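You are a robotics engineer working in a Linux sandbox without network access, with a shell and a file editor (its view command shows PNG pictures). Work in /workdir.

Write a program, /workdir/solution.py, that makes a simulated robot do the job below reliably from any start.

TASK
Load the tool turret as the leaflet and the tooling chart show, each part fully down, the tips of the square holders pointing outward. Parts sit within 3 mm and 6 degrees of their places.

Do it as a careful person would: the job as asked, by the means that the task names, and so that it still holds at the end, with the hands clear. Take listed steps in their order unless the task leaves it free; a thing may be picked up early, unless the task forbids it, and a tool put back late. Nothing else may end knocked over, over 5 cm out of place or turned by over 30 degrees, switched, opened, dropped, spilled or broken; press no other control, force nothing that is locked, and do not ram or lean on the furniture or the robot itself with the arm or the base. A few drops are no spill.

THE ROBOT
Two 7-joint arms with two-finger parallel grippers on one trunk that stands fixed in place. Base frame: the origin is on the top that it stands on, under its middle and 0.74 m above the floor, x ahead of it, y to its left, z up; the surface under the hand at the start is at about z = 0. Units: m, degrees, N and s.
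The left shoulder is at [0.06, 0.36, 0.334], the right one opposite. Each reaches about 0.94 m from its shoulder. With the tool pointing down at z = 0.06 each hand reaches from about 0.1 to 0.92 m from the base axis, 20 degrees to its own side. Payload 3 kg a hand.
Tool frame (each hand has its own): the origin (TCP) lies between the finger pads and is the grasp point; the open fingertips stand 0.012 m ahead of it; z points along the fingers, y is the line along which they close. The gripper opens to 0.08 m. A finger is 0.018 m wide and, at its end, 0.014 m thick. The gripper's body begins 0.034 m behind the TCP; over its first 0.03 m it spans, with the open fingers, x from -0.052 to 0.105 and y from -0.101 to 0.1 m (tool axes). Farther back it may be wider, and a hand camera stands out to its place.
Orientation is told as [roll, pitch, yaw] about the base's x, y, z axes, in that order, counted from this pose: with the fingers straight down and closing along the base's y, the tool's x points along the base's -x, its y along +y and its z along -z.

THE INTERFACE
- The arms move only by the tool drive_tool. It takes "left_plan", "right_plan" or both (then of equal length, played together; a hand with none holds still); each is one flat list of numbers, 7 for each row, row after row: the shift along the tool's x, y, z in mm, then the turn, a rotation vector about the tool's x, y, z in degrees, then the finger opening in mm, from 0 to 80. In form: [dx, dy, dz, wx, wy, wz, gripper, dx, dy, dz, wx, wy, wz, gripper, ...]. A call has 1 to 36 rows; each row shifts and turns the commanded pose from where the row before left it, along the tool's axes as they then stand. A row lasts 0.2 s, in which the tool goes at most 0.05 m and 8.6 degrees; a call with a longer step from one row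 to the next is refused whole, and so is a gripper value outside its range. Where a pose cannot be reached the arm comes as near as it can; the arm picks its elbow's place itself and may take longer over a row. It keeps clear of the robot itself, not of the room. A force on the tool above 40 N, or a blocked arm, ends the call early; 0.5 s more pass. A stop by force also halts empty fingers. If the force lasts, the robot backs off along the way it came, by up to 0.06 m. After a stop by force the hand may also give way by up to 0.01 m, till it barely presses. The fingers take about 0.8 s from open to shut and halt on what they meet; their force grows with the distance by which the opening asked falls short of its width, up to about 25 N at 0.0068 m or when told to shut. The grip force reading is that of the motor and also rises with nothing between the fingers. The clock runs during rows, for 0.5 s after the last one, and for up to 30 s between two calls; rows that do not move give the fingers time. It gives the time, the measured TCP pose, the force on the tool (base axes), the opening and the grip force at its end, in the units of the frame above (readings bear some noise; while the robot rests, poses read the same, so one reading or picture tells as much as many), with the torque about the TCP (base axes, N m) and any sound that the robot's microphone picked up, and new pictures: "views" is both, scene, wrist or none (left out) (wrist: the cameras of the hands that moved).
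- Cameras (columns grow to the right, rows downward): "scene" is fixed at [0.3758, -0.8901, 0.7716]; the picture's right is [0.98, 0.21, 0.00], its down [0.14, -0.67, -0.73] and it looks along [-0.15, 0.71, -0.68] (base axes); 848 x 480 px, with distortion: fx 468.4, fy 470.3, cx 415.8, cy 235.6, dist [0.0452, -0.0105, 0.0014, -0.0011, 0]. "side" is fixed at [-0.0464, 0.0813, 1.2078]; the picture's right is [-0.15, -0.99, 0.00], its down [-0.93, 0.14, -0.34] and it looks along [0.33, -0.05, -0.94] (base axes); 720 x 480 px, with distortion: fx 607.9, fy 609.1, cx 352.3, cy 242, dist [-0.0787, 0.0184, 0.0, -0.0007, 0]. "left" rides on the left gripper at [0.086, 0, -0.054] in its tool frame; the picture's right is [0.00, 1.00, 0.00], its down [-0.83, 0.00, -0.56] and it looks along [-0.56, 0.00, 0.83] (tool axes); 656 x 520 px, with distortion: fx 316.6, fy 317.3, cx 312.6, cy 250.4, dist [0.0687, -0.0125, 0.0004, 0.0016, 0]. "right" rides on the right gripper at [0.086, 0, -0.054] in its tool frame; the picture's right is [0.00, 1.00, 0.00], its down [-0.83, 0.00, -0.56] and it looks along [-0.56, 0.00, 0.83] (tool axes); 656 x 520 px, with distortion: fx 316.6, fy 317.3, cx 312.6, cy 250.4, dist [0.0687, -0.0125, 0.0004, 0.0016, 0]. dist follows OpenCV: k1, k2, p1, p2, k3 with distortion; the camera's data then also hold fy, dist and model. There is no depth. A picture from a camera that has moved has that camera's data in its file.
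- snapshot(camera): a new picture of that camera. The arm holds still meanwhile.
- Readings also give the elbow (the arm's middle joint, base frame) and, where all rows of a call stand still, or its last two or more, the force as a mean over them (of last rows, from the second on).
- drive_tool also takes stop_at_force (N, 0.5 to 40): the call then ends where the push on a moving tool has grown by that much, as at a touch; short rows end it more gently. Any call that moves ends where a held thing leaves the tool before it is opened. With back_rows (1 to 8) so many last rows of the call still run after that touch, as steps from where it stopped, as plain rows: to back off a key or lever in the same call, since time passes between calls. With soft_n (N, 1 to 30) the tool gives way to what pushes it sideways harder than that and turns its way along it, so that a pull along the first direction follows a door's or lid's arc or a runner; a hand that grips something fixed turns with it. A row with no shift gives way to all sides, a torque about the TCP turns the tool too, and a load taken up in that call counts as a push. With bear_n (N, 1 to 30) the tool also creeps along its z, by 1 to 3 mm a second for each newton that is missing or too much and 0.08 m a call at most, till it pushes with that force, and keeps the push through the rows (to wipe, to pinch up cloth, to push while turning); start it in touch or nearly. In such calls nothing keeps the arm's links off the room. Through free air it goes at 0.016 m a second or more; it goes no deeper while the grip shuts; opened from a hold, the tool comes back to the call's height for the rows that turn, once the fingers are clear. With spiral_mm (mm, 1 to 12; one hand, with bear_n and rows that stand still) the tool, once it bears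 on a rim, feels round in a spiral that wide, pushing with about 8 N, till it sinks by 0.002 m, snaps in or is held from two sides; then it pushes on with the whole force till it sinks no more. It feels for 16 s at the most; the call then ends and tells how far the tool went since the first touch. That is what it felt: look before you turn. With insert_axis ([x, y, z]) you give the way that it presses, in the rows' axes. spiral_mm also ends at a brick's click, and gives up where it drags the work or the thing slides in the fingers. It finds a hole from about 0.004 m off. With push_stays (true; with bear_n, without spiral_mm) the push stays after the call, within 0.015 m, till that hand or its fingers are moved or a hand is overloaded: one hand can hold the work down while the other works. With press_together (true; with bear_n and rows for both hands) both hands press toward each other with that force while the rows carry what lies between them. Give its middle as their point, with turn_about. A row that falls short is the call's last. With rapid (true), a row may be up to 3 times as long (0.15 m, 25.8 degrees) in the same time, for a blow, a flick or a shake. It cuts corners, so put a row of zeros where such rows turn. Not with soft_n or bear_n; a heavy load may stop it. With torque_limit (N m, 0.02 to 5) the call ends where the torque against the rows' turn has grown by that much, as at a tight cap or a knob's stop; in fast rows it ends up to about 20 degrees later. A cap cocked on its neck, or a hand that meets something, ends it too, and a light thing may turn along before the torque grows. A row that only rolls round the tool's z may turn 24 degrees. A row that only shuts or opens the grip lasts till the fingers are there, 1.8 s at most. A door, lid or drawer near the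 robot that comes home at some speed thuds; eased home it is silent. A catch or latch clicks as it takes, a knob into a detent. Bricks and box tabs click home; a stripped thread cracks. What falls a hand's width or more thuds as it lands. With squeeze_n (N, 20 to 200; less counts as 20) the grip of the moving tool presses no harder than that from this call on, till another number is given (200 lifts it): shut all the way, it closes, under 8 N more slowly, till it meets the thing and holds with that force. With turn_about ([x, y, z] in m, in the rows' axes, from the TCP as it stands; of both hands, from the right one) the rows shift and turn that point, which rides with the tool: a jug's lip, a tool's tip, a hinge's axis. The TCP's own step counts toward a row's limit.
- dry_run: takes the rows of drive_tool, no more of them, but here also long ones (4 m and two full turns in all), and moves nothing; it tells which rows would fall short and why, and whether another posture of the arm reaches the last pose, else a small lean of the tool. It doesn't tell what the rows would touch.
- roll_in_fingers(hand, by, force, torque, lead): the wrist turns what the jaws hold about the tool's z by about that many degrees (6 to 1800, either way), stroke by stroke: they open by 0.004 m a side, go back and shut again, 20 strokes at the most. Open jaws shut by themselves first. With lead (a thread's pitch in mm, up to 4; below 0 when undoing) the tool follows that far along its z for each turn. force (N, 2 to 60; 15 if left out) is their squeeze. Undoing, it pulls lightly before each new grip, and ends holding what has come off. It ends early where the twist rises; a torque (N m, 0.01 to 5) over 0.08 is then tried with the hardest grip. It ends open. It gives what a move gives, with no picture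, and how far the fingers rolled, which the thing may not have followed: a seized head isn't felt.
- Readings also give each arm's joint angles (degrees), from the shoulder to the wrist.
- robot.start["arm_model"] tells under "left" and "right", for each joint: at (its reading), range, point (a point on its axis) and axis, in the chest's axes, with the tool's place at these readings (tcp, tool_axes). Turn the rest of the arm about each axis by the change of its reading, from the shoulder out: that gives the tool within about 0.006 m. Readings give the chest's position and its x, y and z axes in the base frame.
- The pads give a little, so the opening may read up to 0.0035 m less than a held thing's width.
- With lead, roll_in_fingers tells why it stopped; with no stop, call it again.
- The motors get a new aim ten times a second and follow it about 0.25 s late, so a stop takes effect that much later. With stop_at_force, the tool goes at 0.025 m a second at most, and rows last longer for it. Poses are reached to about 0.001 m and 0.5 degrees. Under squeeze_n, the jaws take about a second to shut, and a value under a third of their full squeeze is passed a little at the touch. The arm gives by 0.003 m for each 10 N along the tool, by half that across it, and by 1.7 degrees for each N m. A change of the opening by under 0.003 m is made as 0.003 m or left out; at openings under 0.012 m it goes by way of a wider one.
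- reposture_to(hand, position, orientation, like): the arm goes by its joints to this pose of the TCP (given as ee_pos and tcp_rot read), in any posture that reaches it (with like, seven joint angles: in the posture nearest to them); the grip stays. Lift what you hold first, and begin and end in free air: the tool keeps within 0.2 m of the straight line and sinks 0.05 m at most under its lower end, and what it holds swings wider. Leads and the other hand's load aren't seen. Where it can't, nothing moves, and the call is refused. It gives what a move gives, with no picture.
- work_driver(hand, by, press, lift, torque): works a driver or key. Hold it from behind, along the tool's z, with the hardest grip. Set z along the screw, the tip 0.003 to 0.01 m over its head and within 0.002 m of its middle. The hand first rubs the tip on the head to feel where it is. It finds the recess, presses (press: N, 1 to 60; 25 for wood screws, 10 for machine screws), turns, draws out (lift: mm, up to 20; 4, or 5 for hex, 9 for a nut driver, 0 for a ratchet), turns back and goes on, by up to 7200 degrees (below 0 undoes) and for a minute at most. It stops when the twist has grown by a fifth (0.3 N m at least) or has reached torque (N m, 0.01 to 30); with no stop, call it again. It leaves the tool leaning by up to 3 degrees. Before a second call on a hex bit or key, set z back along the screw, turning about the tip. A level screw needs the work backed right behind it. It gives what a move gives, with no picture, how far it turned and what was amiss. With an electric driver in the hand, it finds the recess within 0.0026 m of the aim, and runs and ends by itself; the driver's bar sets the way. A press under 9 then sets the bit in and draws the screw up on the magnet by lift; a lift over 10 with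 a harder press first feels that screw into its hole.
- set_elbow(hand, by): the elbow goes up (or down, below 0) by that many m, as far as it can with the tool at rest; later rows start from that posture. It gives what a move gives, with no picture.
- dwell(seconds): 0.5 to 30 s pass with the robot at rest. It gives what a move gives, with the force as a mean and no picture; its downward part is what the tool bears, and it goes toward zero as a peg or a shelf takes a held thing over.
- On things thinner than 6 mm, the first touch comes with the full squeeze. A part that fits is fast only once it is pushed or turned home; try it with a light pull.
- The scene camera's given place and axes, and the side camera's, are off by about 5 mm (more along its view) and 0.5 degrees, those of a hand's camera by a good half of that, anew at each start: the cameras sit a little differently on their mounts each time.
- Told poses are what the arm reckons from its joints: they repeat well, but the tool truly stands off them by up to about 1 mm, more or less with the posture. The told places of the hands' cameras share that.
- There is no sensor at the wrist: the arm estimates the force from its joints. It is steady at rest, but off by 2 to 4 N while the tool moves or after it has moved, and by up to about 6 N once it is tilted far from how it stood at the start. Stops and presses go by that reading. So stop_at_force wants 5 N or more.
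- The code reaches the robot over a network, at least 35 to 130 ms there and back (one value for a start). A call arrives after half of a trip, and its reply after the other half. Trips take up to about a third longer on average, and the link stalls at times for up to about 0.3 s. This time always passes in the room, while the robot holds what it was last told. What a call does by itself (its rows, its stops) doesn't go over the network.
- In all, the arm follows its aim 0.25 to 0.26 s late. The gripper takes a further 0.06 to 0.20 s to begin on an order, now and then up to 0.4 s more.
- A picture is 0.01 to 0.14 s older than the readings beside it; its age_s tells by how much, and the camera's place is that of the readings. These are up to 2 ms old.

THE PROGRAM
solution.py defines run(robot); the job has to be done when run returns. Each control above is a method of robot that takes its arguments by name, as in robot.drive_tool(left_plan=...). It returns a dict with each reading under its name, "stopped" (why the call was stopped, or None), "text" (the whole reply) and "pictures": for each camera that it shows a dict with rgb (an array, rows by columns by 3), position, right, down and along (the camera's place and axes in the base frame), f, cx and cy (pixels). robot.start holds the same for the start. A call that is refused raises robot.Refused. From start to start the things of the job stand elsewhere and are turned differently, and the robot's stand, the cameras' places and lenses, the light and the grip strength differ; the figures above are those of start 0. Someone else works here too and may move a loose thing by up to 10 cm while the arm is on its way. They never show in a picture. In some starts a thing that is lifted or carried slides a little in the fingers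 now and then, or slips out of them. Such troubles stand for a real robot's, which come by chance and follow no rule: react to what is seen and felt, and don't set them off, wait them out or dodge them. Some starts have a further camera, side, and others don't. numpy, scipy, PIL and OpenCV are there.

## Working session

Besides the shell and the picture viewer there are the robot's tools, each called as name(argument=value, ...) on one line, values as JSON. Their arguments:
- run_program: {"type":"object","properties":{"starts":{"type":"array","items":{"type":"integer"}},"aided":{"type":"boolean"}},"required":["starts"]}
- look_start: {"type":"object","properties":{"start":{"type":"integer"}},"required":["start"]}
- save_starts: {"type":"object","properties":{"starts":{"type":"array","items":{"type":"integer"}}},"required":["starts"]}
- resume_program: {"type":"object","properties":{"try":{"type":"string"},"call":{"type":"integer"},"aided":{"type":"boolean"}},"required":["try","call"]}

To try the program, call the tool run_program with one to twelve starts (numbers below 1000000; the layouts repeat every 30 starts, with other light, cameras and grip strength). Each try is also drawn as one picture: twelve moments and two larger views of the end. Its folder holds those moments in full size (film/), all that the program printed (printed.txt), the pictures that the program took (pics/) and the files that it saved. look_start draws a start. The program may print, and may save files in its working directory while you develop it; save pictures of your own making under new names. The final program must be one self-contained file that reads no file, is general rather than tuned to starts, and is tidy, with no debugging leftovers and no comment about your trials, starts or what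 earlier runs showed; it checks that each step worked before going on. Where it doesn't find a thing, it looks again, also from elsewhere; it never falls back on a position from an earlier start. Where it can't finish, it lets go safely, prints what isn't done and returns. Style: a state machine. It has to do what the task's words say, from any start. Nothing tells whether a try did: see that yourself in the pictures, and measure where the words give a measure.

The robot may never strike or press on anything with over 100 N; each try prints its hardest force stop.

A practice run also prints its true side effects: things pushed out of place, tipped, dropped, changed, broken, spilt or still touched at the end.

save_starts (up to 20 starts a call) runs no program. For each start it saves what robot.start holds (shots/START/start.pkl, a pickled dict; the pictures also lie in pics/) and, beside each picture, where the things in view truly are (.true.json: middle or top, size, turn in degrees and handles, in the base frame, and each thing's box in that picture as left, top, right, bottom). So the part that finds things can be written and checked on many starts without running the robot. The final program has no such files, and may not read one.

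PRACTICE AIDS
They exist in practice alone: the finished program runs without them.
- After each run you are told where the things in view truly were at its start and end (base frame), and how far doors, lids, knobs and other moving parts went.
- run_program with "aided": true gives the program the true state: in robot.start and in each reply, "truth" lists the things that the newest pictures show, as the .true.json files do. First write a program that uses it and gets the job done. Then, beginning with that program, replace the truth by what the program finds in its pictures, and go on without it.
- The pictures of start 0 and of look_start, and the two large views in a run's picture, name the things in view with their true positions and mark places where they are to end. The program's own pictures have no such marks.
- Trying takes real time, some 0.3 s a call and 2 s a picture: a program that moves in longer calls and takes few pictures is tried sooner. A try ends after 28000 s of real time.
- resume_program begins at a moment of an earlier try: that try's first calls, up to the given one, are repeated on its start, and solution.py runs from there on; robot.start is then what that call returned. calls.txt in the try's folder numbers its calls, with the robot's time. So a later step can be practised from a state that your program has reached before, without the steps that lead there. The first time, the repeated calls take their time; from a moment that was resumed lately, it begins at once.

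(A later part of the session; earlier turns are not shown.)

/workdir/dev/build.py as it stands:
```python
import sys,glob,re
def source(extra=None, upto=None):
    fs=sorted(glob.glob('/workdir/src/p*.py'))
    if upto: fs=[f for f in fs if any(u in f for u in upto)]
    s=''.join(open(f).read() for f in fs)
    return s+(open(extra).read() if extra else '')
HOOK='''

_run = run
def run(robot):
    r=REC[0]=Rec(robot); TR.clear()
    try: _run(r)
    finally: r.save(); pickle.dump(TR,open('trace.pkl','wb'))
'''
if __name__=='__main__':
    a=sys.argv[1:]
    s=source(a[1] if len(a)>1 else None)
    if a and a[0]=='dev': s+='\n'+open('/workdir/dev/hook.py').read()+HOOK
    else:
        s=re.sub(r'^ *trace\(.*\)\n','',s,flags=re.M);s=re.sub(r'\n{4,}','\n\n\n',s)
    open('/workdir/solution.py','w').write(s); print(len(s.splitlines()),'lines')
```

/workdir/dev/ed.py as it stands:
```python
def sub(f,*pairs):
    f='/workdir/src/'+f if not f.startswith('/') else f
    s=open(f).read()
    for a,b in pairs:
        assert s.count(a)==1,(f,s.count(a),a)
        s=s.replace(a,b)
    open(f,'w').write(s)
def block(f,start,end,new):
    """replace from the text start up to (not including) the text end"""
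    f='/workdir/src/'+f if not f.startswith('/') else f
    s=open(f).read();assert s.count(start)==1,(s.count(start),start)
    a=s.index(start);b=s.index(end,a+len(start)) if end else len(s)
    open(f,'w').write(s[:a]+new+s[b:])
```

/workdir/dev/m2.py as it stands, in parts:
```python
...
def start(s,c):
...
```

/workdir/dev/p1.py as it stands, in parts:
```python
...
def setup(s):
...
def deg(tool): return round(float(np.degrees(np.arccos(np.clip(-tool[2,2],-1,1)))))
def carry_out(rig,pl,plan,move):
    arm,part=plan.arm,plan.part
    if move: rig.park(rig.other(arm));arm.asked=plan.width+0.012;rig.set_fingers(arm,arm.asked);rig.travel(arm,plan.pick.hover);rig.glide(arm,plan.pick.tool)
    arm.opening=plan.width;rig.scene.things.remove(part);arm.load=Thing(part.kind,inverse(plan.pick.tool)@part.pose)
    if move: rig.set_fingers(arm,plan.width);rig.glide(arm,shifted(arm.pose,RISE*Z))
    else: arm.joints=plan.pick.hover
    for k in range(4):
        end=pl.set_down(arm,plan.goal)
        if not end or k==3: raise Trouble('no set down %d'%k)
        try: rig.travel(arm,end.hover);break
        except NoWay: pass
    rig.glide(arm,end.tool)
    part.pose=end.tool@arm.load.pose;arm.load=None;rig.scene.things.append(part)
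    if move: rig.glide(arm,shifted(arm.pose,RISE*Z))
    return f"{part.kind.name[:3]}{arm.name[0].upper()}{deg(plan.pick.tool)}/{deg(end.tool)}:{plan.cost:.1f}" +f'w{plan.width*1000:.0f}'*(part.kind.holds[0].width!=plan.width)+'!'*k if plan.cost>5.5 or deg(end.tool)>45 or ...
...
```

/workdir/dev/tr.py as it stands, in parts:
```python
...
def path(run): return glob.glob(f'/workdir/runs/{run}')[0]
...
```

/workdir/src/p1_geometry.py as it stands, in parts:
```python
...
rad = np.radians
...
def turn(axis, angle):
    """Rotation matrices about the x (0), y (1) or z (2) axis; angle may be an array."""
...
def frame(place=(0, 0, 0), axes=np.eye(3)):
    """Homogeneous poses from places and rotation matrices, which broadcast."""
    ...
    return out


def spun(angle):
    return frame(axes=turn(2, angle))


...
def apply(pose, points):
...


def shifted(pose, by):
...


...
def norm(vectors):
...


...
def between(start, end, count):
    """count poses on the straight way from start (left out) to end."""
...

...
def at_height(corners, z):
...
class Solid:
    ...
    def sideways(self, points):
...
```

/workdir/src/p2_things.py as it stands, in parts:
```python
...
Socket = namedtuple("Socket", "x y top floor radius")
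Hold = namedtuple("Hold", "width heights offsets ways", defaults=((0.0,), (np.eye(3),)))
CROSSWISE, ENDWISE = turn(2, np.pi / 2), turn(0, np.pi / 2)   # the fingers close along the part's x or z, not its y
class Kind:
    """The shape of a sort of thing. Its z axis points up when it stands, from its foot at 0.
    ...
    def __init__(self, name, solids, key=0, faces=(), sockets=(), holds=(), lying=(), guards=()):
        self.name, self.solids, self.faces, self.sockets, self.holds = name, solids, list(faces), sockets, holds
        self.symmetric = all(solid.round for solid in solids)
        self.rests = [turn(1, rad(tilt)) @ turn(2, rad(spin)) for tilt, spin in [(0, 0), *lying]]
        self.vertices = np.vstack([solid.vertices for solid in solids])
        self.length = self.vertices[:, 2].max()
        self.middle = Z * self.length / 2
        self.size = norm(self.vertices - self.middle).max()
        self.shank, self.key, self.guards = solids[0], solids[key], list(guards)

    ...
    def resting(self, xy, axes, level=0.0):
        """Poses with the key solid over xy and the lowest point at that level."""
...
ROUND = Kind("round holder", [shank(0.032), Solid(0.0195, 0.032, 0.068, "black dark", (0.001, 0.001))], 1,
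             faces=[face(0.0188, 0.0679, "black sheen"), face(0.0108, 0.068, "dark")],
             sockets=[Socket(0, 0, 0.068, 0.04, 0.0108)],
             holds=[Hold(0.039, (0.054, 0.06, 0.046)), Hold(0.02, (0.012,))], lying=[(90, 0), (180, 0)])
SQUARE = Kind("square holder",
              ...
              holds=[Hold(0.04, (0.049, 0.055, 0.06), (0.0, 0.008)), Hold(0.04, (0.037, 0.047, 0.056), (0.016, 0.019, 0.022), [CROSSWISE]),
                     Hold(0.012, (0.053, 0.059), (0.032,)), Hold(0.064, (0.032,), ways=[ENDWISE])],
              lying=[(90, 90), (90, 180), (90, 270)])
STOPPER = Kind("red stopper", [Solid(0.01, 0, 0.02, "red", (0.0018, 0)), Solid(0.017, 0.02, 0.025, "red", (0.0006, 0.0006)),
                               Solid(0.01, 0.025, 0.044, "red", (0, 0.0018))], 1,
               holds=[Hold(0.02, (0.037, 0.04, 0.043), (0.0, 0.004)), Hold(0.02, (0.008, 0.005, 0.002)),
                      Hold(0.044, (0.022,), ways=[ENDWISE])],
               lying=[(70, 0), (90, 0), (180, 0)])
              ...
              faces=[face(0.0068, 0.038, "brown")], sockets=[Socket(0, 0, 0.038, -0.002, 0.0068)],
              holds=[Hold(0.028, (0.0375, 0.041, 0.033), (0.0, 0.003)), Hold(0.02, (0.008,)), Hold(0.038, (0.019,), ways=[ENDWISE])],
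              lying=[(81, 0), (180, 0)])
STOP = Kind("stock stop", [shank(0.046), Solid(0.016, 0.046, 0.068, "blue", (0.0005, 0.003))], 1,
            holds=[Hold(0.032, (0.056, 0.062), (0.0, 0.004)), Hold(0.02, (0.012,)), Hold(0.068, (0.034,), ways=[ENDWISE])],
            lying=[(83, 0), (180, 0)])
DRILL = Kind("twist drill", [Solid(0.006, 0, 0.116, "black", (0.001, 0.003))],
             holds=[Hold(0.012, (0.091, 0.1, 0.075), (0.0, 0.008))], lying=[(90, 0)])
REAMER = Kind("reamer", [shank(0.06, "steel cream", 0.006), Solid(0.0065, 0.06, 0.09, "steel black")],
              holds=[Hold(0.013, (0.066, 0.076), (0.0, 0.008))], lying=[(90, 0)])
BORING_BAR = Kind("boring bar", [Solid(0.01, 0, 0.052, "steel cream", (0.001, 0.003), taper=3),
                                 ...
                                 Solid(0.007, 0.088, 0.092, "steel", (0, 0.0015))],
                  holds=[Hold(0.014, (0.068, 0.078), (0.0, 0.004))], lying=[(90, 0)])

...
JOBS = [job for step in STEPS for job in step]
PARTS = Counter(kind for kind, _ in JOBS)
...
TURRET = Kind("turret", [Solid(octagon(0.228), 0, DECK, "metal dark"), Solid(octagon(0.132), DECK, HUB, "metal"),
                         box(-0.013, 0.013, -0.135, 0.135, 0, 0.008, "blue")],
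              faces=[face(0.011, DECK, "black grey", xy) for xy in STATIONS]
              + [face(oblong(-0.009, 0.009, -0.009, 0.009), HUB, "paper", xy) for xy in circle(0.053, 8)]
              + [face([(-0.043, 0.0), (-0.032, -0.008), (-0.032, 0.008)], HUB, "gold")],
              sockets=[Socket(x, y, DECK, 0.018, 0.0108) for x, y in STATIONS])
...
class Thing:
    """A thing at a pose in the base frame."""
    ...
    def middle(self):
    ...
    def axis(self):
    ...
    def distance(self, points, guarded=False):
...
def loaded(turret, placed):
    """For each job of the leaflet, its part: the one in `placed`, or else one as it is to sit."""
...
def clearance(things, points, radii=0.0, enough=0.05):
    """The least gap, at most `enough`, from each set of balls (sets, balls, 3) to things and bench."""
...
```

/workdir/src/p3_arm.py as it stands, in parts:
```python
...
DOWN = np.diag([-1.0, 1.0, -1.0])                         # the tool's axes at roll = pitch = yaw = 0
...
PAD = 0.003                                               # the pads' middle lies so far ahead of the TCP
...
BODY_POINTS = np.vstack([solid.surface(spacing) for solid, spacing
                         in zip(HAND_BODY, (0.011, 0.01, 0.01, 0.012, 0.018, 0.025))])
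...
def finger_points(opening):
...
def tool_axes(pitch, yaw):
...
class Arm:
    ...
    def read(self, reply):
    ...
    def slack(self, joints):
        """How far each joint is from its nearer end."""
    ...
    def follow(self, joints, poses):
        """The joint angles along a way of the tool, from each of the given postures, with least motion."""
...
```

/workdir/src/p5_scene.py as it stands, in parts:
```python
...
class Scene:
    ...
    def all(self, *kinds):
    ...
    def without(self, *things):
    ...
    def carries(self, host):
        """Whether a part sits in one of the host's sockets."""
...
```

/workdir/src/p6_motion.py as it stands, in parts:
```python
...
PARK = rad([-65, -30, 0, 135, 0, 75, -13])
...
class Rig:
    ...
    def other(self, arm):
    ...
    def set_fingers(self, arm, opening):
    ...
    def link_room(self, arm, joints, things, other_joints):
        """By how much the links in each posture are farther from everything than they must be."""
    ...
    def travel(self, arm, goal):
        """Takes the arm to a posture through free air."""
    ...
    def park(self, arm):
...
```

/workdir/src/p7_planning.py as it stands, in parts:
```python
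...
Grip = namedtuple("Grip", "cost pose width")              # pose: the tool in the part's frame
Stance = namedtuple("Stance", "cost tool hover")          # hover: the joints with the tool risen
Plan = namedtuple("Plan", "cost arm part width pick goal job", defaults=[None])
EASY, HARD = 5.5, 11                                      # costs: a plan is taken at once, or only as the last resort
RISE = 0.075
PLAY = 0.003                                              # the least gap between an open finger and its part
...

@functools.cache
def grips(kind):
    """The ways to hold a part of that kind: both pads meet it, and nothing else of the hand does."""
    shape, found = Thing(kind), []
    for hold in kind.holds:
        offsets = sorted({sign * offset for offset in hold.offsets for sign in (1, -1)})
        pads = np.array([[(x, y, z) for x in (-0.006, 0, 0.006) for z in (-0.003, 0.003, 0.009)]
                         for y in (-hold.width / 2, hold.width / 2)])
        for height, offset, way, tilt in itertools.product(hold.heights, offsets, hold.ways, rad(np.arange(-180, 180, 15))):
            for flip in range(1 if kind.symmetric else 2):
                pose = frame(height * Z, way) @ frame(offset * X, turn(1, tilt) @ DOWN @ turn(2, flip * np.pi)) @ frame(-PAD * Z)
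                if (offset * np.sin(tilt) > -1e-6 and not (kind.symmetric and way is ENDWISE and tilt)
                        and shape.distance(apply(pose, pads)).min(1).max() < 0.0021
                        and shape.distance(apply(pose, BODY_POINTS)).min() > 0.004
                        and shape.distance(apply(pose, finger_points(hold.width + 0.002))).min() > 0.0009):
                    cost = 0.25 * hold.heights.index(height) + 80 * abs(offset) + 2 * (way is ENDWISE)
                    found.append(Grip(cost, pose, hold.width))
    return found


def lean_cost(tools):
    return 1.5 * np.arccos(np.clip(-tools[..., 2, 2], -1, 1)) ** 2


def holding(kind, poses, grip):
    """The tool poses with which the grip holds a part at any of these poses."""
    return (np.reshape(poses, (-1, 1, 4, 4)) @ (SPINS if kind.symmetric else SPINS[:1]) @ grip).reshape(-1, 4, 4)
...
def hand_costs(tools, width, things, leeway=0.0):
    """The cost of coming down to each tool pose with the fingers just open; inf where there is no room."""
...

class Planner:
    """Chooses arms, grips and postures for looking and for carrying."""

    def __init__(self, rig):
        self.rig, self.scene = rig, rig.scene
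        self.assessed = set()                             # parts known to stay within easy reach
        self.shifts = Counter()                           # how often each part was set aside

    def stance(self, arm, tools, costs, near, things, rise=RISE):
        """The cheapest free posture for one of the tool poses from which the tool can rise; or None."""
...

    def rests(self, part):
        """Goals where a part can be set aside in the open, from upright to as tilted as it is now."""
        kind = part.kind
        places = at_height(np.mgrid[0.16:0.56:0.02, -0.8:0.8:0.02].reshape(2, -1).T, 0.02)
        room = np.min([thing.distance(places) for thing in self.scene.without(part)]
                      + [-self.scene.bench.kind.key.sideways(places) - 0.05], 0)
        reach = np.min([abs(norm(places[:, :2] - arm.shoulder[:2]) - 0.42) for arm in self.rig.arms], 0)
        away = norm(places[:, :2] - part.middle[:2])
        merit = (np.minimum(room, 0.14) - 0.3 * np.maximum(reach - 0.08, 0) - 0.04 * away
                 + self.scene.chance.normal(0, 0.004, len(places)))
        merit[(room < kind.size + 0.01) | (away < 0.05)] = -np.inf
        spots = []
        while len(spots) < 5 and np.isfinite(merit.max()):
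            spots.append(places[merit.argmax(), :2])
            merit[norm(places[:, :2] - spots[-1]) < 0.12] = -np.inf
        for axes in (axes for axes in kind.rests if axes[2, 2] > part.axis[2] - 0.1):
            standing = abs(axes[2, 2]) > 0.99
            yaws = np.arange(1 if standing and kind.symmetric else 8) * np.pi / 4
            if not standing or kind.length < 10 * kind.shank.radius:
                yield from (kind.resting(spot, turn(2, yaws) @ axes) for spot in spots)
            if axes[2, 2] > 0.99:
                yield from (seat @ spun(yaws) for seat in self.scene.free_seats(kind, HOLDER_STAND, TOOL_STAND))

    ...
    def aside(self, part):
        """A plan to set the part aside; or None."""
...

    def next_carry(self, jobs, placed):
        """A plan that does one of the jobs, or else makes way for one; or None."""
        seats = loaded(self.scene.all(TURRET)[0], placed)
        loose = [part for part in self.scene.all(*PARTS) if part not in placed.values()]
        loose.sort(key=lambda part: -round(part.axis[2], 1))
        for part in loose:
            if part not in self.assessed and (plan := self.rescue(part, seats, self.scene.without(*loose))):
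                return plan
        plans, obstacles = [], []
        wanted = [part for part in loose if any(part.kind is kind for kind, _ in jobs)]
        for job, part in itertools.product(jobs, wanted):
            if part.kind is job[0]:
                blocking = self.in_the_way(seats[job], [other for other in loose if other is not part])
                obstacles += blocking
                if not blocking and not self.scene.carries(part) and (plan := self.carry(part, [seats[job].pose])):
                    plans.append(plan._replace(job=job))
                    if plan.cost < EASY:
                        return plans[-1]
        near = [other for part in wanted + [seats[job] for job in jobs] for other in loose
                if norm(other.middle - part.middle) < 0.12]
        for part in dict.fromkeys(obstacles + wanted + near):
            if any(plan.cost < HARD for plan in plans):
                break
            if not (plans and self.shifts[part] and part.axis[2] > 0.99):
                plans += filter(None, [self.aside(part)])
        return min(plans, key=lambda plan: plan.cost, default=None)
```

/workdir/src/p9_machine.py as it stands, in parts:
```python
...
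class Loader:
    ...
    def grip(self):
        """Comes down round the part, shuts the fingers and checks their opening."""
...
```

View /workdir/view/a.png

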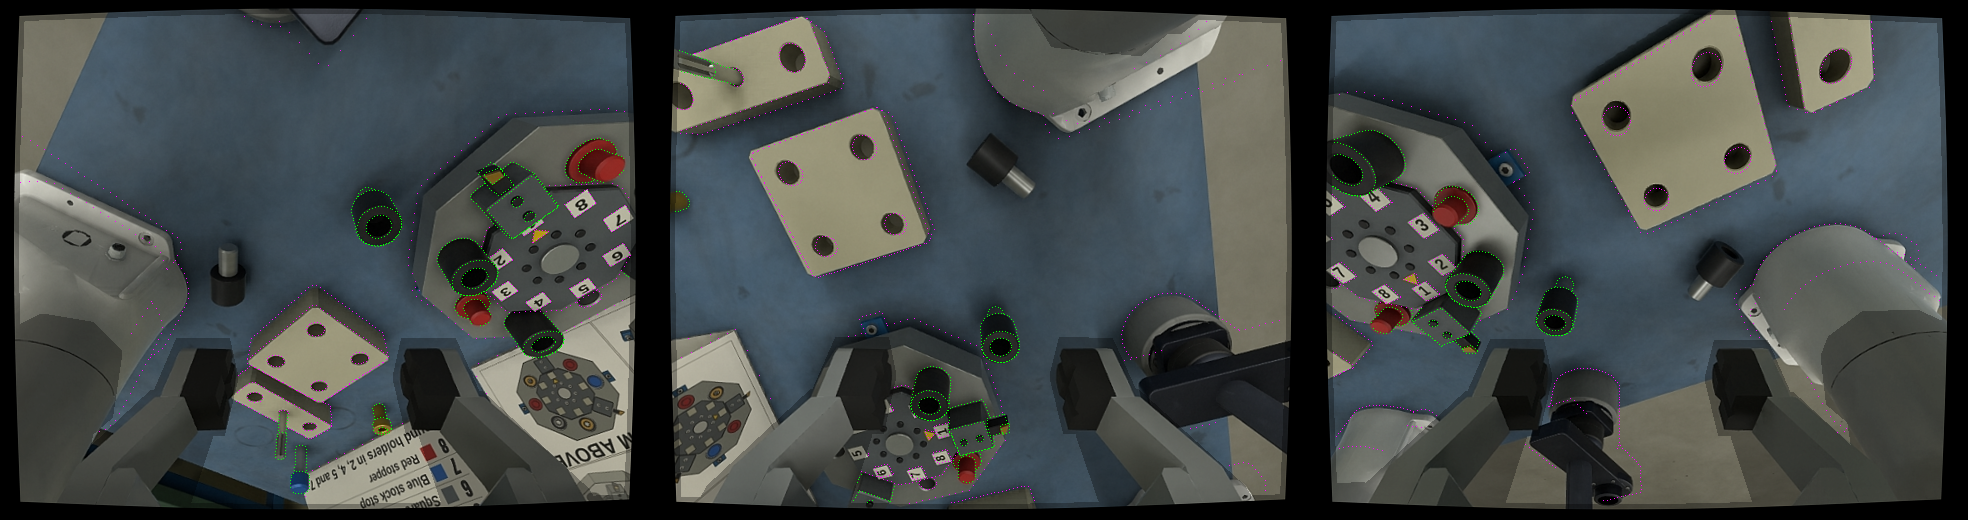

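```bash
cd /workdir; python - <<'E'
import sys; sys.path.insert(0,'dev')
from ed import *
sub('p2_things.py',('''        self.vertices = np.vstack([solid.vertices for solid in solids])
''','''        self.vertices = np.vstack([solid.vertices for solid in solids + self.faces])
'''),('lying=[(90, 90), (90, 180), (90, 270)])','lying=[(90, 90), (90, 180), (90, 270), (180, 0)])'),
('holds=[Hold(0.039, (0.054, 0.06, 0.046)), Hold(0.02, (0.012,))], lying','holds=[Hold(0.039, (0.054, 0.06, 0.046)), Hold(0.02, (0.012,)), Hold(0.068, (0.034,), ways=[ENDWISE])],\n             lying'))
E
cat > dev/mc.py <<'E'
"""Monte-Carlo of dropped parts: mc.py seed0 seed1"""
from p1 import *
def sample(seed):
    rng=np.random.default_rng(seed);s=seed%30;rig,pl=setup(s);sc=rig.scene;k=rng.integers(14)
    tur=sc.all(TURRET)[0];seats=loaded(tur,{});loose=sc.all(*PARTS)
    for job in JOBS[:k+1]:
        c=[p for p in loose if p.kind is job[0]];part=min(c,key=lambda p:p.axis[2]+rng.normal()*0.01);loose.remove(part);home=part.middle;part.pose=seats[job].pose
    for p in loose:
        if p.axis[2]<0.9: sc.things.remove(p)
    pl.assessed=set(sc.all(*PARTS));things=sc.without(part);K=part.kind
    def gap(P): 
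        pts=apply(P,K.surface);return min(t.distance(pts).min() for t in things if t.kind.name not in('prop',))
    for _ in range(200):
        u=rng.random()**2;xy=home[:2]*(1-u)+u*part.middle[:2]+rng.normal(0,0.02,2)
        w=np.array([0.1 if r[2,2]>0.99 else 0.2 if r[2,2]<-0.99 else 1 for r in K.rests]);w[0]*=K.length<0.07
        yaw=rng.uniform(0,6.28);ax=turn(2,yaw)@K.rests[rng.choice(len(w),p=w/w.sum())];P=K.resting(xy,ax)
        if gap(P)<0: continue
        a=yaw+np.pi/2*rng.choice([-1,1])+rng.normal(0,0.4);d=np.array([np.cos(a),np.sin(a),0])*0.002
        for _ in range(int(rng.exponential(0.06)/0.002)):
            if gap(shifted(P,d))<0: break
            P=shifted(P,d)
        if sc.bench.kind.key.sideways(P[:3,3])<0: break
    part.pose=P
    return rig,pl,part,job,gap(P)
def recover(rig,pl,part,job):
    sc=rig.scene;out=[];others=[p for p in sc.all(part.kind) if p is not part and p not in sc.placed().values()]
    for o in others: o.kind=Kind('x',o.kind.solids)
    for _ in range(8):
        placed=sc.placed()
        if job in placed: return True,out
        plan=pl.next_carry([job],placed)
        if not plan: return False,out+['STUCK']
        try: o=carry_out(rig,pl,plan,False)
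        except Trouble as e:
            if plan.arm.load: return False,out+['TROUBLE',e]
            out.append(f'!{e}');continue
        pl.shifts[plan.part]+=not plan.job
        out.append(o if plan.job else '['+o+f'>{round(np.degrees(np.arccos(np.clip(plan.part.axis[2],-1,1))))}]')
    return False,out+['LOOP']
if __name__=='__main__':
    a=sys.argv[1:];seeds=range(int(a[0]),int(a[1])) if len(a)==2 else map(int,a)
    for seed in seeds:
        rig,pl,part,job,g=sample(seed);t=time.time();P=apply(part.pose,part.kind.surface)
        d=f"{seed} {part.kind.name} {np.round(part.middle[:2]*1000)} tilt {np.degrees(np.arccos(part.axis[2])):.0f} {[(t.kind.name,round(t.distance(P).min()*1000)) for t in rig.scene.without(part) if t.distance(P).min()<0.04]}"
        ok,out=recover(rig,pl,part,job);print('ok  ' if ok else 'FAIL',d,f'{time.time()-t:.0f}s',*out,flush=True)
E
cd dev; export OMP_NUM_THREADS=1 OPENBLAS_NUM_THREADS=1; (timeout 550 python mc.py 0 100 > /tmp/mc_a.txt 2>&1 &); timeout 550 python mc.py 100 200 > /tmp/mc_b.txt 2>&1; sleep 5; cat /tmp/mc_a.txt /tmp/mc_b.txt | cut -c1-4 | sort | uniq -c; grep -h -v '^ok' /tmp/mc_a.txt /tmp/mc_b.txt | cut -c1-220
```

```text
     73 FAIL
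    127 ok  
FAIL 2 boring bar [349.  -2.] tilt 90 [('holder stand', 2)] 1s STUCK
FAIL 3 boring bar [426.   3.] tilt 90 [('turret', 1), ('holder stand', 10), ('square holder', 30)] 1s STUCK
FAIL 5 sleeve [183.  -6.] tilt 81 [('turret', 14), ('round holder', 34)] 2s STUCK
FAIL 10 stock stop [ 462. -405.] tilt 83 [('tooling chart', 12), ('prop', 19)] 1s STUCK
FAIL 12 sleeve [  80. -803.] tilt 180 [] 5s [sleR15/15:1.5w20>180] [sleR30/30:2.0w20>180] [sleR30/30:2.0w20>180] [sleR15/15:1.9w20>180] STUCK
FAIL 15 twist drill [310. 173.] tilt 90 [('turret', 28), ('holder stand', 9)] 1s STUCK
FAIL 17 stock stop [205. 123.] tilt 83 [('turret', 20)] 1s STUCK
FAIL 19 sleeve [157. 146.] tilt 180 [] 6s [sleL15/15:4.9w20>180] [sleL0/0:0.9w20>180] [sleL0/0:0.8w20>180] [sleL0/0:0.8w20>180] STUCK
FAIL 20 reamer [ 229. -464.] tilt 90 [('holder stand', 12), ('tool stand', 0)] 1s STUCK
FAIL 22 stock stop [ 110. -439.] tilt 83 [("arm's foot", 0)] 1s STUCK
FAIL 25 round holder [144. -16.] tilt 90 [('turret', 1), ('square holder', 33)] 1s STUCK
FAIL 26 reamer [ 403. -349.] tilt 90 [('turret', 2)] 1s STUCK
FAIL 29 twist drill [240.  13.] tilt 90 [('turret', 27)] 1s STUCK
FAIL 30 square holder [ 318. -262.] tilt 90 [('holder stand', 7)] 14s [squ>90] TROUBLE no set down 3
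FAIL 32 reamer [ 414. -345.] tilt 90 [('turret', 16), ('leaflet', 34)] 1s STUCK
FAIL 33 reamer [ 366. -305.] tilt 90 [('turret', 25), ('holder stand', 1)] 1s STUCK
FAIL 36 round holder [160. 239.] tilt 90 [('turret', 27), ('round holder', 38), ('square holder', 39)] 1s STUCK
FAIL 39 twist drill [390. 266.] tilt 90 [('holder stand', 0)] 1s STUCK
FAIL 41 sleeve [ 109. -648.] tilt 180 [] 5s [sleR30/30:2.2w20>180] [sleR0/0:1.7w20>180] [sleR15/15:1.3w20>180] [sleR0/0:1.6w20>180] STUCK
FAIL 44 sleeve [334. 227.] tilt 81 [('holder stand', 1)] 21s [sleR9/9:21.8w20>81] TROUBLE no set down 3
FAIL 52 twist drill [329.  91.] tilt 90 [('turret', 35), ('holder stand', 1)] 1s STUCK
FAIL 55 twist drill [266. 246.] tilt 90 [('holder stand', 0)] 1s STUCK
FAIL 56 round holder [ 163. -351.] tilt 90 [("arm's foot", 1)] 3s STUCK
FAIL 59 boring bar [459. 138.] tilt 90 [] 1s STUCK
FAIL 62 round holder [435. -96.] tilt 90 [('turret', 5), ('square holder', 27)] 1s STUCK
FAIL 66 twist drill [295. 343.] tilt 90 [('turret', 0)] 1s STUCK
FAIL 67 stock stop [ 251. -198.] tilt 83 [('holder stand', 0)] 1s STUCK
FAIL 68 round holder [ 222. -121.] tilt 90 [('turret', 20), ('round holder', 35), ('round holder', 22)] 8s [rouR15/15:4.3w20>90] TROUBLE no set down 3
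FAIL 70 sleeve [196. -29.] tilt 81 [('turret', 21)] 2s STUCK
FAIL 71 twist drill [251. -67.] tilt 90 [('turret', 2), ('round holder', 38)] 1s STUCK
FAIL 73 boring bar [357. -31.] tilt 90 [('turret', 16), ('holder stand', 26)] 1s STUCK
FAIL 75 sleeve [249. 383.] tilt 81 [('holder stand', 16), ('tool stand', 29)] 2s STUCK
FAIL 81 square holder [166.  29.] tilt 90 [('red stopper', 16)] 22s [red>0] [squR45/45:7.0>90] [squ>90] TROUBLE no set down 3
FAIL 91 stock stop [ 540. -122.] tilt 83 [('leaflet', 1), ('prop', 8)] 1s STUCK
FAIL 95 round holder [227. 270.] tilt 90 [('turret', 33), ('holder stand', 0)] 1s STUCK
FAIL 96 boring bar [375. 561.] tilt 90 [('holder stand', 16), ('tool stand', 0)] 1s STUCK
FAIL 99 twist drill [380. 297.] tilt 90 [('holder stand', 13)] 1s STUCK
FAIL 100 stock stop [ 360. -250.] tilt 83 [('turret', 1), ('holder stand', 26), ('red stopper', 37)] 1s STUCK
FAIL 101 round holder [ 399. -375.] tilt 90 [('turret', 19), ('holder stand', 35)] 10s [rouR0/0:2.7w20>90] [rou>0] TROUBLE no set down 3
FAIL 104 sleeve [369. 118.] tilt 180 [('turret', 11), ('square holder', 29)] 5s [sleL30/30:3.1w20>180] [sleL0/0:0.9w20>180] [sleL0/0:0.8w20>180] [sleL0/0:0.8w20>180] STUCK
FAIL 107 square holder [338.  28.] tilt 90 [('turret', 3), ('holder stand', 4)] 10s [squ>90] [squ>0] TROUBLE no set down 3
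FAIL 108 square holder [129. 512.] tilt 90 [('holder stand', 17)] 8s [rou>0] STUCK
FAIL 120 round holder [ 447. -152.] tilt 90 [('turret', 38)] 9s [rouR15/0:2.2w20>90] TROUBLE no set down 3
FAIL 121 red stopper [208. -11.] tilt 70 [('turret', 0), ('square holder', 22)] 2s STUCK
FAIL 122 reamer [ 431. -287.] tilt 90 [('turret', 1), ('leaflet', 25), ('round holder', 29), ('prop', 32)] 1s STUCK
FAIL 126 round holder [138. 285.] tilt 90 [("arm's foot", 1)] 1s STUCK
FAIL 133 round holder [ 145. -212.] tilt 90 [] 1s STUCK
FAIL 135 round holder [207. 249.] tilt 90 [('holder stand', 1)] 4s [sle>0] STUCK
FAIL 136 twist drill [250.  61.] tilt 90 [('holder stand', 0)] 1s STUCK
FAIL 140 sleeve [238. 363.] tilt 81 [('tool stand', 0)] 2s STUCK
FAIL 142 square holder [366.  37.] tilt 90 [('turret', 1), ('round holder', 26)] 19s [rou>0] [rou>0] [squR15/15:4.7w64>90] [squR45/45:6.2>0] TROUBLE no set down 3
FAIL 145 round holder [234. -99.] tilt 180 [('turret', 16), ('holder stand', 38)] 5s [rouL45/45:6.3w20>90] TROUBLE no set down 3
FAIL 153 sleeve [477. -78.] tilt 81 [('turret', 1), ('leaflet', 25), ('round holder', 27), ('prop', 32)] 2s STUCK
FAIL 157 square holder [ 163. -268.] tilt 90 [("arm's foot", 33), ('stock stop', 27)] 24s [sto>0] [red>0] [sle>0] TROUBLE no set down 3
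FAIL 159 reamer [ 403. -206.] tilt 90 [('holder stand', 1)] 1s STUCK
FAIL 161 twist drill [305. -49.] tilt 90 [('turret', 1), ('holder stand', 8), ('red stopper', 39)] 1s STUCK
FAIL 164 round holder [106.  41.] tilt 90 [('camera mast', 33), ('turret', 31)] 1s STUCK
FAIL 165 sleeve [502. -52.] tilt 180 [('turret', 35), ('leaflet', 3), ('prop', 10)] 1s STUCK
FAIL 166 reamer [ 399. -458.] tilt 90 [('holder stand', 36), ('tool stand', 1)] 1s STUCK
FAIL 169 reamer [420. -68.] tilt 90 [('turret', 37), ('holder stand', 31)] 1s STUCK
FAIL 170 boring bar [293. 257.] tilt 90 [('holder stand', 1), ('tool stand', 31)] 1s STUCK
FAIL 172 round holder [119. -31.] tilt 90 [] 1s STUCK
FAIL 173 boring bar [399. 341.] tilt 90 [('holder stand', 40)] 1s STUCK
FAIL 174 round holder [ 193. -157.] tilt 90 [('turret', 1)] 7s [rouL30/30:4.4w20>90] TROUBLE no set down 3
FAIL 177 sleeve [208.  42.] tilt 180 [('turret', 8)] 6s [sleL15/15:3.1w20>180] [sleL0/0:0.8w20>180] [sleL0/0:0.8w20>180] [sleL0/0:0.8w20>180] [sto>0] STUCK
FAIL 179 twist drill [243.  64.] tilt 90 [('holder stand', 0)] 1s STUCK
FAIL 181 sleeve [297. 130.] tilt 81 [('turret', 1), ('round holder', 40)] 2s STUCK
FAIL 182 stock stop [ 336. -354.] tilt 83 [('turret', 0), ('holder stand', 24), ('red stopper', 30)] 1s STUCK
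FAIL 185 red stopper [ 162. -146.] tilt 70 [('holder stand', 1)] 9s [sto>0] [sle>0] STUCK
FAIL 186 square holder [154. 362.] tilt 90 [("arm's foot", 1)] 10s [rouL30/30:17.9>0] STUCK
FAIL 193 sleeve [ 60. -34.] tilt 81 [('camera mast', 2)] 1s STUCK
FAIL 194 twist drill [232. 140.] tilt 90 [('turret', 1)] 1s STUCK
FAIL 197 twist drill [306. 368.] tilt 90 [('turret', 13), ('holder stand', 21)] 1s STUCK
```

```bash
cd /workdir; cp -r src /tmp/src_bak1; python - <<'E'
import sys; sys.path.insert(0,'dev')
from ed import *
sub('p2_things.py',
('defaults=((0.0,), (np.eye(3),)))','defaults=((0.0, 0.0045, 0.008), (np.eye(3),)))'),
('holds=[Hold(0.039, (0.054, 0.06, 0.046)), Hold(0.02, (0.012,)), Hold(0.068, (0.034,), ways=[ENDWISE])]','holds=[Hold(0.039, (0.054, 0.06, 0.046, 0.038)), Hold(0.02, (0.012, 0.004)), Hold(0.068, (0.034,), ways=[ENDWISE])]'),
('Hold(0.012, (0.053, 0.059), (0.032,)), Hold(0.064, (0.032,), ways=[ENDWISE])]','Hold(0.012, (0.053, 0.059), (0.032,)), Hold(0.064, (0.032,), (0.0,), [ENDWISE])]'),
('''holds=[Hold(0.02, (0.037, 0.04, 0.043), (0.0, 0.004)), Hold(0.02, (0.008, 0.005, 0.002)),
                      Hold(0.044, (0.022,), ways=[ENDWISE])],''','''holds=[Hold(0.02, (0.037, 0.04, 0.043)), Hold(0.02, (0.008, 0.005, 0.002)), Hold(0.044, (0.022,), ways=[ENDWISE])],'''),
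('Hold(0.028, (0.0375, 0.041, 0.033), (0.0, 0.003)), Hold(0.02, (0.008,))','Hold(0.028, (0.0375, 0.041, 0.033)), Hold(0.02, (0.008, 0.002))'),
('Hold(0.032, (0.056, 0.062), (0.0, 0.004)), Hold(0.02, (0.012,))','Hold(0.032, (0.056, 0.062, 0.05)), Hold(0.02, (0.028, 0.014, 0.004))'),
('Hold(0.012, (0.091, 0.1, 0.075), (0.0, 0.008))','Hold(0.012, (0.091, 0.1, 0.075, 0.055, 0.108, 0.032, 0.01))'),
('Hold(0.013, (0.066, 0.076), (0.0, 0.008))]','Hold(0.013, (0.066, 0.076, 0.085)), Hold(0.012, (0.045, 0.025, 0.007))]'),
('Hold(0.014, (0.068, 0.078), (0.0, 0.004))]','Hold(0.014, (0.068, 0.078, 0.086)), Hold(0.02, (0.038, 0.022, 0.007))]'),
)
block('p7_planning.py','@functools.cache\ndef grips','def lean_cost','''@functools.cache
def grips(kind):
    """The ways to hold a part of that kind: both pads meet it well, and nothing else of the hand does."""
    shape, found = Thing(kind), []
    for hold in kind.holds:
        offsets = sorted({sign * offset for offset in hold.offsets for sign in (1, -1)})
        pads = np.array([[(x, y, z) for x in (-0.006, 0, 0.006) for z in (-0.003, 0.003, 0.009)]
                         for y in (-hold.width / 2, hold.width / 2)])
        for height, offset, way, tilt in itertools.product(hold.heights, offsets, hold.ways, rad(np.arange(-180, 180, 15))):
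            past_axis = 0.009 * (abs(np.sin(tilt)) + abs(np.cos(tilt))) - abs(offset)
            if kind.symmetric and way is ENDWISE:
                if offset < 0 or abs(tilt - np.pi / 2) > 0.01:
                    continue
            elif offset * np.sin(tilt) < -1e-6 or (kind.symmetric and past_axis < 0.0035):
                continue
            for flip in range(1 if kind.symmetric else 2):
                pose = frame(height * Z, way) @ frame(offset * X, turn(1, tilt) @ DOWN @ turn(2, flip * np.pi)) @ frame(-PAD * Z)
                if (shape.distance(apply(pose, pads)).min(1).max() < 0.0021
                        and shape.distance(apply(pose, BODY_POINTS)).min() > 0.004
                        and shape.distance(apply(pose, finger_points(hold.width + 0.002))).min() > 0.0009):
                    cost = 0.25 * hold.heights.index(height) + 80 * abs(offset) + 2 * (way is ENDWISE)
                    found.append(Grip(cost, pose, hold.width))
    return found


''')
E
cd dev; cat fake.py; python - <<'E'
from p1 import *
for k in PARTS: 
    t=time.time();g=grips(k);print(k.name,len(g),Counter(x.width for x in g),round(time.time()-t,1))
print(len(finger_points(0.006)),len(BODY_POINTS))
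g=[x for x in grips(ROUND) if x.width==0.068];print([x.pose for x in g])
E
```

```text
"""Kinematic stand-in for the robot, for planner tests."""
import pickle, numpy as np
class Fake:
    class Refused(Exception): pass
    def __init__(s,S,G):
        s.G=G; s.start=pickle.load(open(f'/workdir/shots/{S}/start.pkl','rb')); s.state={k:v for k,v in s.start.items() if k!='pictures'}
        s.arms={h:G['Arm'](h,s.start) for h in('left','right')}; s.calls=[]
    def _set(s,h,q):
        G=s.G;a=s.arms[h];T=a.tool(q);s.state[h+'_joint angles']=np.degrees(q);s.state[h+'_ee_pos']=T[:3,3]
        s.state[h+'_tcp_rot']=G['Rotation'].from_matrix(T[:3,:3]@G['DOWN']).as_euler('xyz',True);a.read(s.state);return dict(s.state,stopped=None)
    def reposture_to(s,hand,position,orientation,like):
        s.calls.append(('post',hand,np.round(like).astype(int)));return s._set(hand,np.radians(like))
    def drive_tool(s,left_plan=None,right_plan=None,**kw):
        h='left' if left_plan else 'right';rows=np.reshape(left_plan or right_plan,(-1,7));a=s.arms[h];T=a.pose;P=[]
        for r in rows: T=T@s.G['twist'](np.r_[r[:3]/1000,np.radians(r[3:6])]);P.append(T)
        s.state[h+'_width']=rows[-1,6]/1000;s.calls.append(('drive',h,len(rows)));return s._set(h,a.follow(a.joints,P)[-1])
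    def snapshot(s,camera): s.calls.append(('snap',camera))
square holder 514 Counter({0.04: 458, 0.064: 34, 0.012: 22}) 0.6
red stopper 217 Counter({0.02: 214, 0.044: 3}) 0.1
round holder 273 Counter({0.039: 189, 0.02: 81, 0.068: 3}) 0.1
sleeve 267 Counter({0.028: 155, 0.02: 109, 0.038: 3}) 0.1
stock stop 269 Counter({0.032: 138, 0.02: 128, 0.068: 3}) 0.1
boring bar 258 Counter({0.014: 132, 0.02: 126}) 0.2
reamer 257 Counter({0.013: 135, 0.012: 122}) 0.1
twist drill 275 Counter({0.012: 275}) 0.1
480 1034
[array([[-0.   ,  0.   , -1.   ,  0.003],
       [-1.   ,  0.   ,  0.   , -0.   ],
       [ 0.   ,  1.   , -0.   ,  0.034],
       [ 0.   ,  0.   ,  0.   ,  1.   ]]), array([[-0.   ,  0.   , -1.   ,  0.007],
       [-1.   ,  0.   ,  0.   , -0.   ],
       [ 0.   ,  1.   , -0.   ,  0.034],
       [ 0.   ,  0.   ,  0.   ,  1.   ]]), array([[-0.   ,  0.   , -1.   ,  0.011],
       [-1.   ,  0.   ,  0.   , -0.   ],
       [ 0.   ,  1.   , -0.   ,  0.034],
       [ 0.   ,  0.   ,  0.   ,  1.   ]])]
```

```bash
cd /workdir; python - <<'E'
import sys; sys.path.insert(0,'dev')
from ed import *
sub('p7_planning.py',
('''EASY, HARD = 5.5, 11                                      # costs: a plan is taken at once, or only as the last resort
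''','''EASY, HARD, NUDGE = 5.5, 11, 15                           # costs: taken at once; worth avoiding; that of a nudge
'''),
('''Plan = namedtuple("Plan", "cost arm part width pick goal job", defaults=[None])
''','''Plan = namedtuple("Plan", "cost arm part width pick goal job", defaults=[None])      # width 0: a nudge, not a grip
'''),
('''class Planner:
''','''def pushers(part, heading):
    """Tool poses with the fingers together, low behind a part that is to be pushed toward the heading."""
    pitches, yaws = np.reshape(np.meshgrid(rad([0, 20, -20, 40, -40]), np.arange(16) * np.pi / 8), (2, -1))
    tools = frame(axes=tool_axes(pitches, yaws))
    points = apply(spun(-heading) @ part.pose, part.kind.vertices)
    (back, right, low), (_, left, high) = points.min(0), points.max(0)
    tools[:, 2, 3] = low + np.clip((high - low) / 2 - 0.005, 0.003, 0.012) - apply(tools, finger_points(2 * PLAY))[..., 2].min(1)
    starts = [(back - gap, (left + right) / 2 + aside, 0) for gap in (0.014, 0.022, 0.03) for aside in (0, 0.007, -0.007)]
    costs = 0.5 * np.sin(2 * yaws) ** 2 + 0.2 * np.arange(len(starts))[:, None]
    return (spun(heading) @ frame(starts)[:, None] @ tools).reshape(-1, 4, 4), costs.ravel()


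class Planner:
'''),
('''    def rests(self, part):
        """Goals where a part can be set aside in the open, from upright to as tilted as it is now."""
        kind = part.kind
        places = at_height(np.mgrid[0.16:0.56:0.02, -0.8:0.8:0.02].reshape(2, -1).T, 0.02)
        room = np.min([thing.distance(places) for thing in self.scene.without(part)]
                      + [-self.scene.bench.kind.key.sideways(places) - 0.05], 0)
        reach = np.min([abs(norm(places[:, :2] - arm.shoulder[:2]) - 0.42) for arm in self.rig.arms], 0)
        away = norm(places[:, :2] - part.middle[:2])
        merit = (np.minimum(room, 0.14) - 0.3 * np.maximum(reach - 0.08, 0) - 0.04 * away
                 + self.scene.chance.normal(0, 0.004, len(places)))
        merit[(room < kind.size + 0.01) | (away < 0.05)] = -np.inf
''','''    def openness(self, part, places):
        """The room for the part at these places, and their merit, which also counts the arms' reach."""
        room = np.min([thing.distance(places) for thing in self.scene.without(part)]
                      + [-self.scene.bench.kind.key.sideways(places) - 0.05], 0)
        reach = np.min([abs(norm(places[:, :2] - arm.shoulder[:2]) - 0.42) for arm in self.rig.arms], 0)
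        chance = self.scene.chance.normal(0, 0.004, len(places))
        return room, np.minimum(room, 0.14) - 0.3 * np.maximum(reach - 0.08, 0) + chance

    def rests(self, part):
        """Goals where a part can be set aside in the open, from upright to as tilted as it is now."""
        kind = part.kind
        places = at_height(np.mgrid[0.16:0.56:0.02, -0.8:0.8:0.02].reshape(2, -1).T, 0.02)
        room, merit = self.openness(part, places)
        away = norm(places[:, :2] - part.middle[:2])
        merit = np.where((room < kind.size + 0.01) | (away < 0.05), -np.inf, merit - 0.04 * away)
'''),
('''    def next_carry(self, jobs, placed):
''','''    def nudges(self, part):
        """The free straight pushes of a part: a cost, the way, and the pushing tool poses with their costs."""
        things = self.scene.without(part)
        handy = np.vstack([holding(part.kind, part.pose, grip.pose) for grip in grips(part.kind) if grip.cost < 0.9])
        widths = np.repeat([grip.width for grip in grips(part.kind) if grip.cost < 0.9], 24 if part.kind.symmetric else 1)
        lying = abs(part.axis[2]) < 0.9
        along = part.pose[:2, 2 if lying else 0]
        for heading in np.arctan2(along[1], along[0]) + np.arange(0, 8, 1 + lying) * np.pi / 4:
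            tools, costs = pushers(part, heading)
            costs += hand_costs(tools, 0, self.scene.things)
            for length in np.arange(0.025, 0.16, 0.025):
                way = length * turn(2, heading) @ X
                tools, costs = tools[np.isfinite(costs)], costs[np.isfinite(costs)]
                costs = np.maximum(costs, hand_costs(shifted(tools, way), 0, things))
                room, merit = self.openness(part, part.middle[None] + way)
                if not np.isfinite(costs).any() or room[0] < 0 or clearance(things, apply(shifted(part.pose, way), part.kind.surface)[None])[0] < -0.003:
                    break
                ease = min(hand_costs(shifted(handy[(widths == width) & (handy[:, 2, 2] < -0.9)], way), width, things).min(initial=12) for width in set(widths))
                yield ease - 40 * merit[0] + 12 * length + 0.5 * costs.min(), way, tools, costs

    def nudge(self, part):
        """A plan to push a part that is hard to grip toward the open; or None."""
        things = self.scene.without(part)
        for _, way, tools, costs in sorted(self.nudges(part), key=lambda option: option[0]):
            plans = []
            for arm in self.rig.arms:
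                if start := self.stance(arm, tools, costs, arm.joints, things):
                    path = arm.follow(start.hover, [start.tool, *between(start.tool, shifted(start.tool, way), 6)])
                    if arm.slack(path).min() > rad(2) and self.rig.link_room(arm, path, things, PARK).min() > 0:
                        plans.append(Plan(NUDGE, arm, part, 0, start, shifted(part.pose, way)))
            if plans:
                return min(plans, key=lambda plan: plan.pick.cost)
        return None

    def next_carry(self, jobs, placed):
'''),
('''                plans += filter(None, [self.aside(part)])
''','''                plans += filter(None, [self.aside(part)])
        for part in obstacles + wanted:
            if not any(plan.cost <= NUDGE for plan in plans) and not self.scene.carries(part):
                plans += filter(None, [self.nudge(part)])
'''))
s=open('dev/p1.py').read()
s=s.replace('''    arm,part=plan.arm,plan.part
''','''    arm,part=plan.arm,plan.part
    if not plan.width:
        if move: rig.park(rig.other(arm));rig.set_fingers(arm,0.006);rig.travel(arm,plan.pick.hover)
        d=(plan.goal-part.pose)[:3,3];part.pose=plan.goal;return f'PUSH{arm.name[0].upper()}{deg(plan.pick.tool)}:{np.round(d[:2]*100).astype(int)}'
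''')
open('dev/p1.py','w').write(s)
s=open('dev/mc.py').read()
s=s.replace('plan,False)','plan,True)').replace('range(8)','range(12)')
open('dev/mc.py','w').write(s)
E
cd dev; export OMP_NUM_THREADS=1 OPENBLAS_NUM_THREADS=1; F=$(grep -h '^FAIL' /tmp/mc_a.txt | cut -d' ' -f2 | xargs); G=$(grep -h '^FAIL' /tmp/mc_b.txt | cut -d' ' -f2| xargs); echo $F $G > /tmp/hard.txt; (timeout 560 python mc.py $F > /tmp/mc_c.txt 2>&1 &); timeout 560 python mc.py $G > /tmp/mc_d.txt 2>&1; sleep 5; cat /tmp/mc_c.txt /tmp/mc_d.txt | cut -c1-230
```

```text
ok   2 boring bar [349.  -2.] tilt 90 [('holder stand', 2)] 17s [PUSHL0:[7 0]>90] [borL0/0:2.9w20>90] borR30/60:5.2
FAIL 3 boring bar [426.   3.] tilt 90 [('turret', 1), ('holder stand', 10), ('square holder', 30)] 6s STUCK
FAIL 5 sleeve [183.  -6.] tilt 81 [('turret', 14), ('round holder', 34)] 57s [PUSHL20:[-1  2]>81] [PUSHL20:[ 1 -2]>81] [PUSHL20:[-1  2]>81] [PUSHL20:[ 1 -2]>81] [PUSHL20:[-1  2]>81] [PUSHL20:[ 1 -2]>81] [PUSHL20:[-1  2]>81] [PUSHL
ok   10 stock stop [ 462. -405.] tilt 83 [('tooling chart', 12), ('prop', 19)] 9s [stoR31/7:7.2w68>83] stoR8/75:4.9
FAIL 12 sleeve [  80. -803.] tilt 180 [] 183s [sleR15/15:1.5w20>180] [sleR30/30:2.0w20>180] [sleR30/30:2.0w20>180] [sleR15/15:1.8w20>180] [PUSHR20:[-1 -2]>180] [PUSHR20:[-1 -2]>180] [PUSHR20:[-1  2]>180] [PUSHR20:[ 1 -2]>180] [PUS
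ok   15 twist drill [310. 173.] tilt 90 [('turret', 28), ('holder stand', 9)] 11s [PUSHR0:[13  8]>90] twiR0/90:9.2
ok   17 stock stop [205. 123.] tilt 83 [('turret', 20)] 11s [stoR31/7:7.2w68>83] stoL23/60:4.3
FAIL 19 sleeve [157. 146.] tilt 180 [] 191s [sleL15/15:4.9w20>180] [sleL0/0:0.9w20>180] [sleL0/0:0.8w20>180] [sleL0/0:0.8w20>180] [PUSHL0:[2 2]>180] [PUSHL0:[-2 -2]>180] [PUSHL0:[2 2]>180] [PUSHL0:[ 0 -3]>180] [PUSHL0:[2 2]>180] [
FAIL 20 reamer [ 229. -464.] tilt 90 [('holder stand', 12), ('tool stand', 0)] 4s STUCK
FAIL 22 stock stop [ 110. -439.] tilt 83 [("arm's foot", 0)] 4s STUCK
FAIL 25 round holder [144. -16.] tilt 90 [('turret', 1), ('square holder', 33)] 12s [PUSHL20:[-2  1]>90] STUCK
ok   26 reamer [ 403. -349.] tilt 90 [('turret', 2)] 15s [PUSHR40:[-2 -2]>90] [reaR30/30:6.3w12>90] reaR30/60:9.0
ok   29 twist drill [240.  13.] tilt 90 [('turret', 27)] 16s [PUSHR20:[-7  8]>90] [twiL30/30:8.0>90] twiL30/60:7.4
ok   30 square holder [ 318. -262.] tilt 90 [('holder stand', 7)] 15s [squ>90] squR45/45:10.3
ok   100 stock stop [ 360. -250.] tilt 83 [('turret', 1), ('holder stand', 26), ('red stopper', 37)] 9s [stoL17/7:13.6w20>83] stoL7/90:8.6
ok   101 round holder [ 399. -375.] tilt 90 [('turret', 19), ('holder stand', 35)] 23s [rouR15/0:2.5w20>90] rouL45/45:7.4
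FAIL 104 sleeve [369. 118.] tilt 180 [('turret', 11), ('square holder', 29)] 194s [sleL30/30:3.1w20>180] [sleL0/0:0.9w20>180] [sleL0/0:0.8w20>180] [sleL0/0:0.8w20>180] [PUSHL0:[1 2]>180] [PUSHL0:[-1 -2]>180] [PUSHL0:[2 1]>180] [PU
ok   107 square holder [338.  28.] tilt 90 [('turret', 3), ('holder stand', 4)] 11s [squ>90] [squ>0] squ
FAIL 108 square holder [129. 512.] tilt 90 [('holder stand', 17)] 23s [rou>0] [PUSHL20:[-1 -5]>90] STUCK
ok   120 round holder [ 447. -152.] tilt 90 [('turret', 38)] 7s rouL21/75:8.9
FAIL 121 red stopper [208. -11.] tilt 70 [('turret', 0), ('square holder', 22)] 5s STUCK
FAIL 122 reamer [ 431. -287.] tilt 90 [('turret', 1), ('leaflet', 25), ('round holder', 29), ('prop', 32)] 10s [PUSHR20:[2 2]>90] STUCK
FAIL 126 round holder [138. 285.] tilt 90 [("arm's foot", 1)] 5s STUCK
ok   133 round holder [ 145. -212.] tilt 90 [] 13s [rouL30/0:14.2w20>90] rouR30/60:4.8
FAIL 135 round holder [207. 249.] tilt 90 [('holder stand', 1)] 10s [sle>0] STUCK
FAIL 136 twist drill [250.  61.] tilt 90 [('holder stand', 0)] 52s [PUSHR0:[ 2 -2]>90] [PUSHR20:[-2  2]>90] [PUSHR0:[ 2 -2]>90] [PUSHR20:[-2  2]>90] [PUSHR0:[ 2 -2]>90] [PUSHR20:[-2  2]>90] [PUSHR0:[ 2 -2]>90] [PUSHR20:[-2  2]>90]
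ok   140 sleeve [238. 363.] tilt 81 [('tool stand', 0)] 9s [sleL9/9:7.6w38>81] sleL21/60:5.6
ok   142 square holder [366.  37.] tilt 90 [('turret', 1), ('round holder', 26)] 20s [rou>0] [rou>0] [squR15/15:4.7w64>90] [squR45/45:6.2>0] squ
ok   145 round holder [234. -99.] tilt 180 [('turret', 16), ('holder stand', 38)] 21s [rouL45/45:5.5w20>90] rouR30/60:7.5
FAIL 153 sleeve [477. -78.] tilt 81 [('turret', 1), ('leaflet', 25), ('round holder', 27), ('prop', 32)] 6s STUCK
ok   157 square holder [ 163. -268.] tilt 90 [("arm's foot", 33), ('stock stop', 27)] 64s [sto>0] [red>0] [sle>0] [squL15/15:14.8>90] [squ>90] [squR15/75:6.7>0] squ
ok   159 reamer [ 403. -206.] tilt 90 [('holder stand', 1)] 7s [reaR0/0:14.7w12>90] reaR30/60:8.8
FAIL 161 twist drill [305. -49.] tilt 90 [('turret', 1), ('holder stand', 8), ('red stopper', 39)] 5s STUCK
FAIL 164 round holder [106.  41.] tilt 90 [('camera mast', 33), ('turret', 31)] 37s !no free way for the right arm [PUSHR40:[ 2 -1]>90] !no free way for the right arm [PUSHR20:[-1 -2]>90] STUCK
FAIL 165 sleeve [502. -52.] tilt 180 [('turret', 35), ('leaflet', 3), ('prop', 10)] 4s STUCK
```

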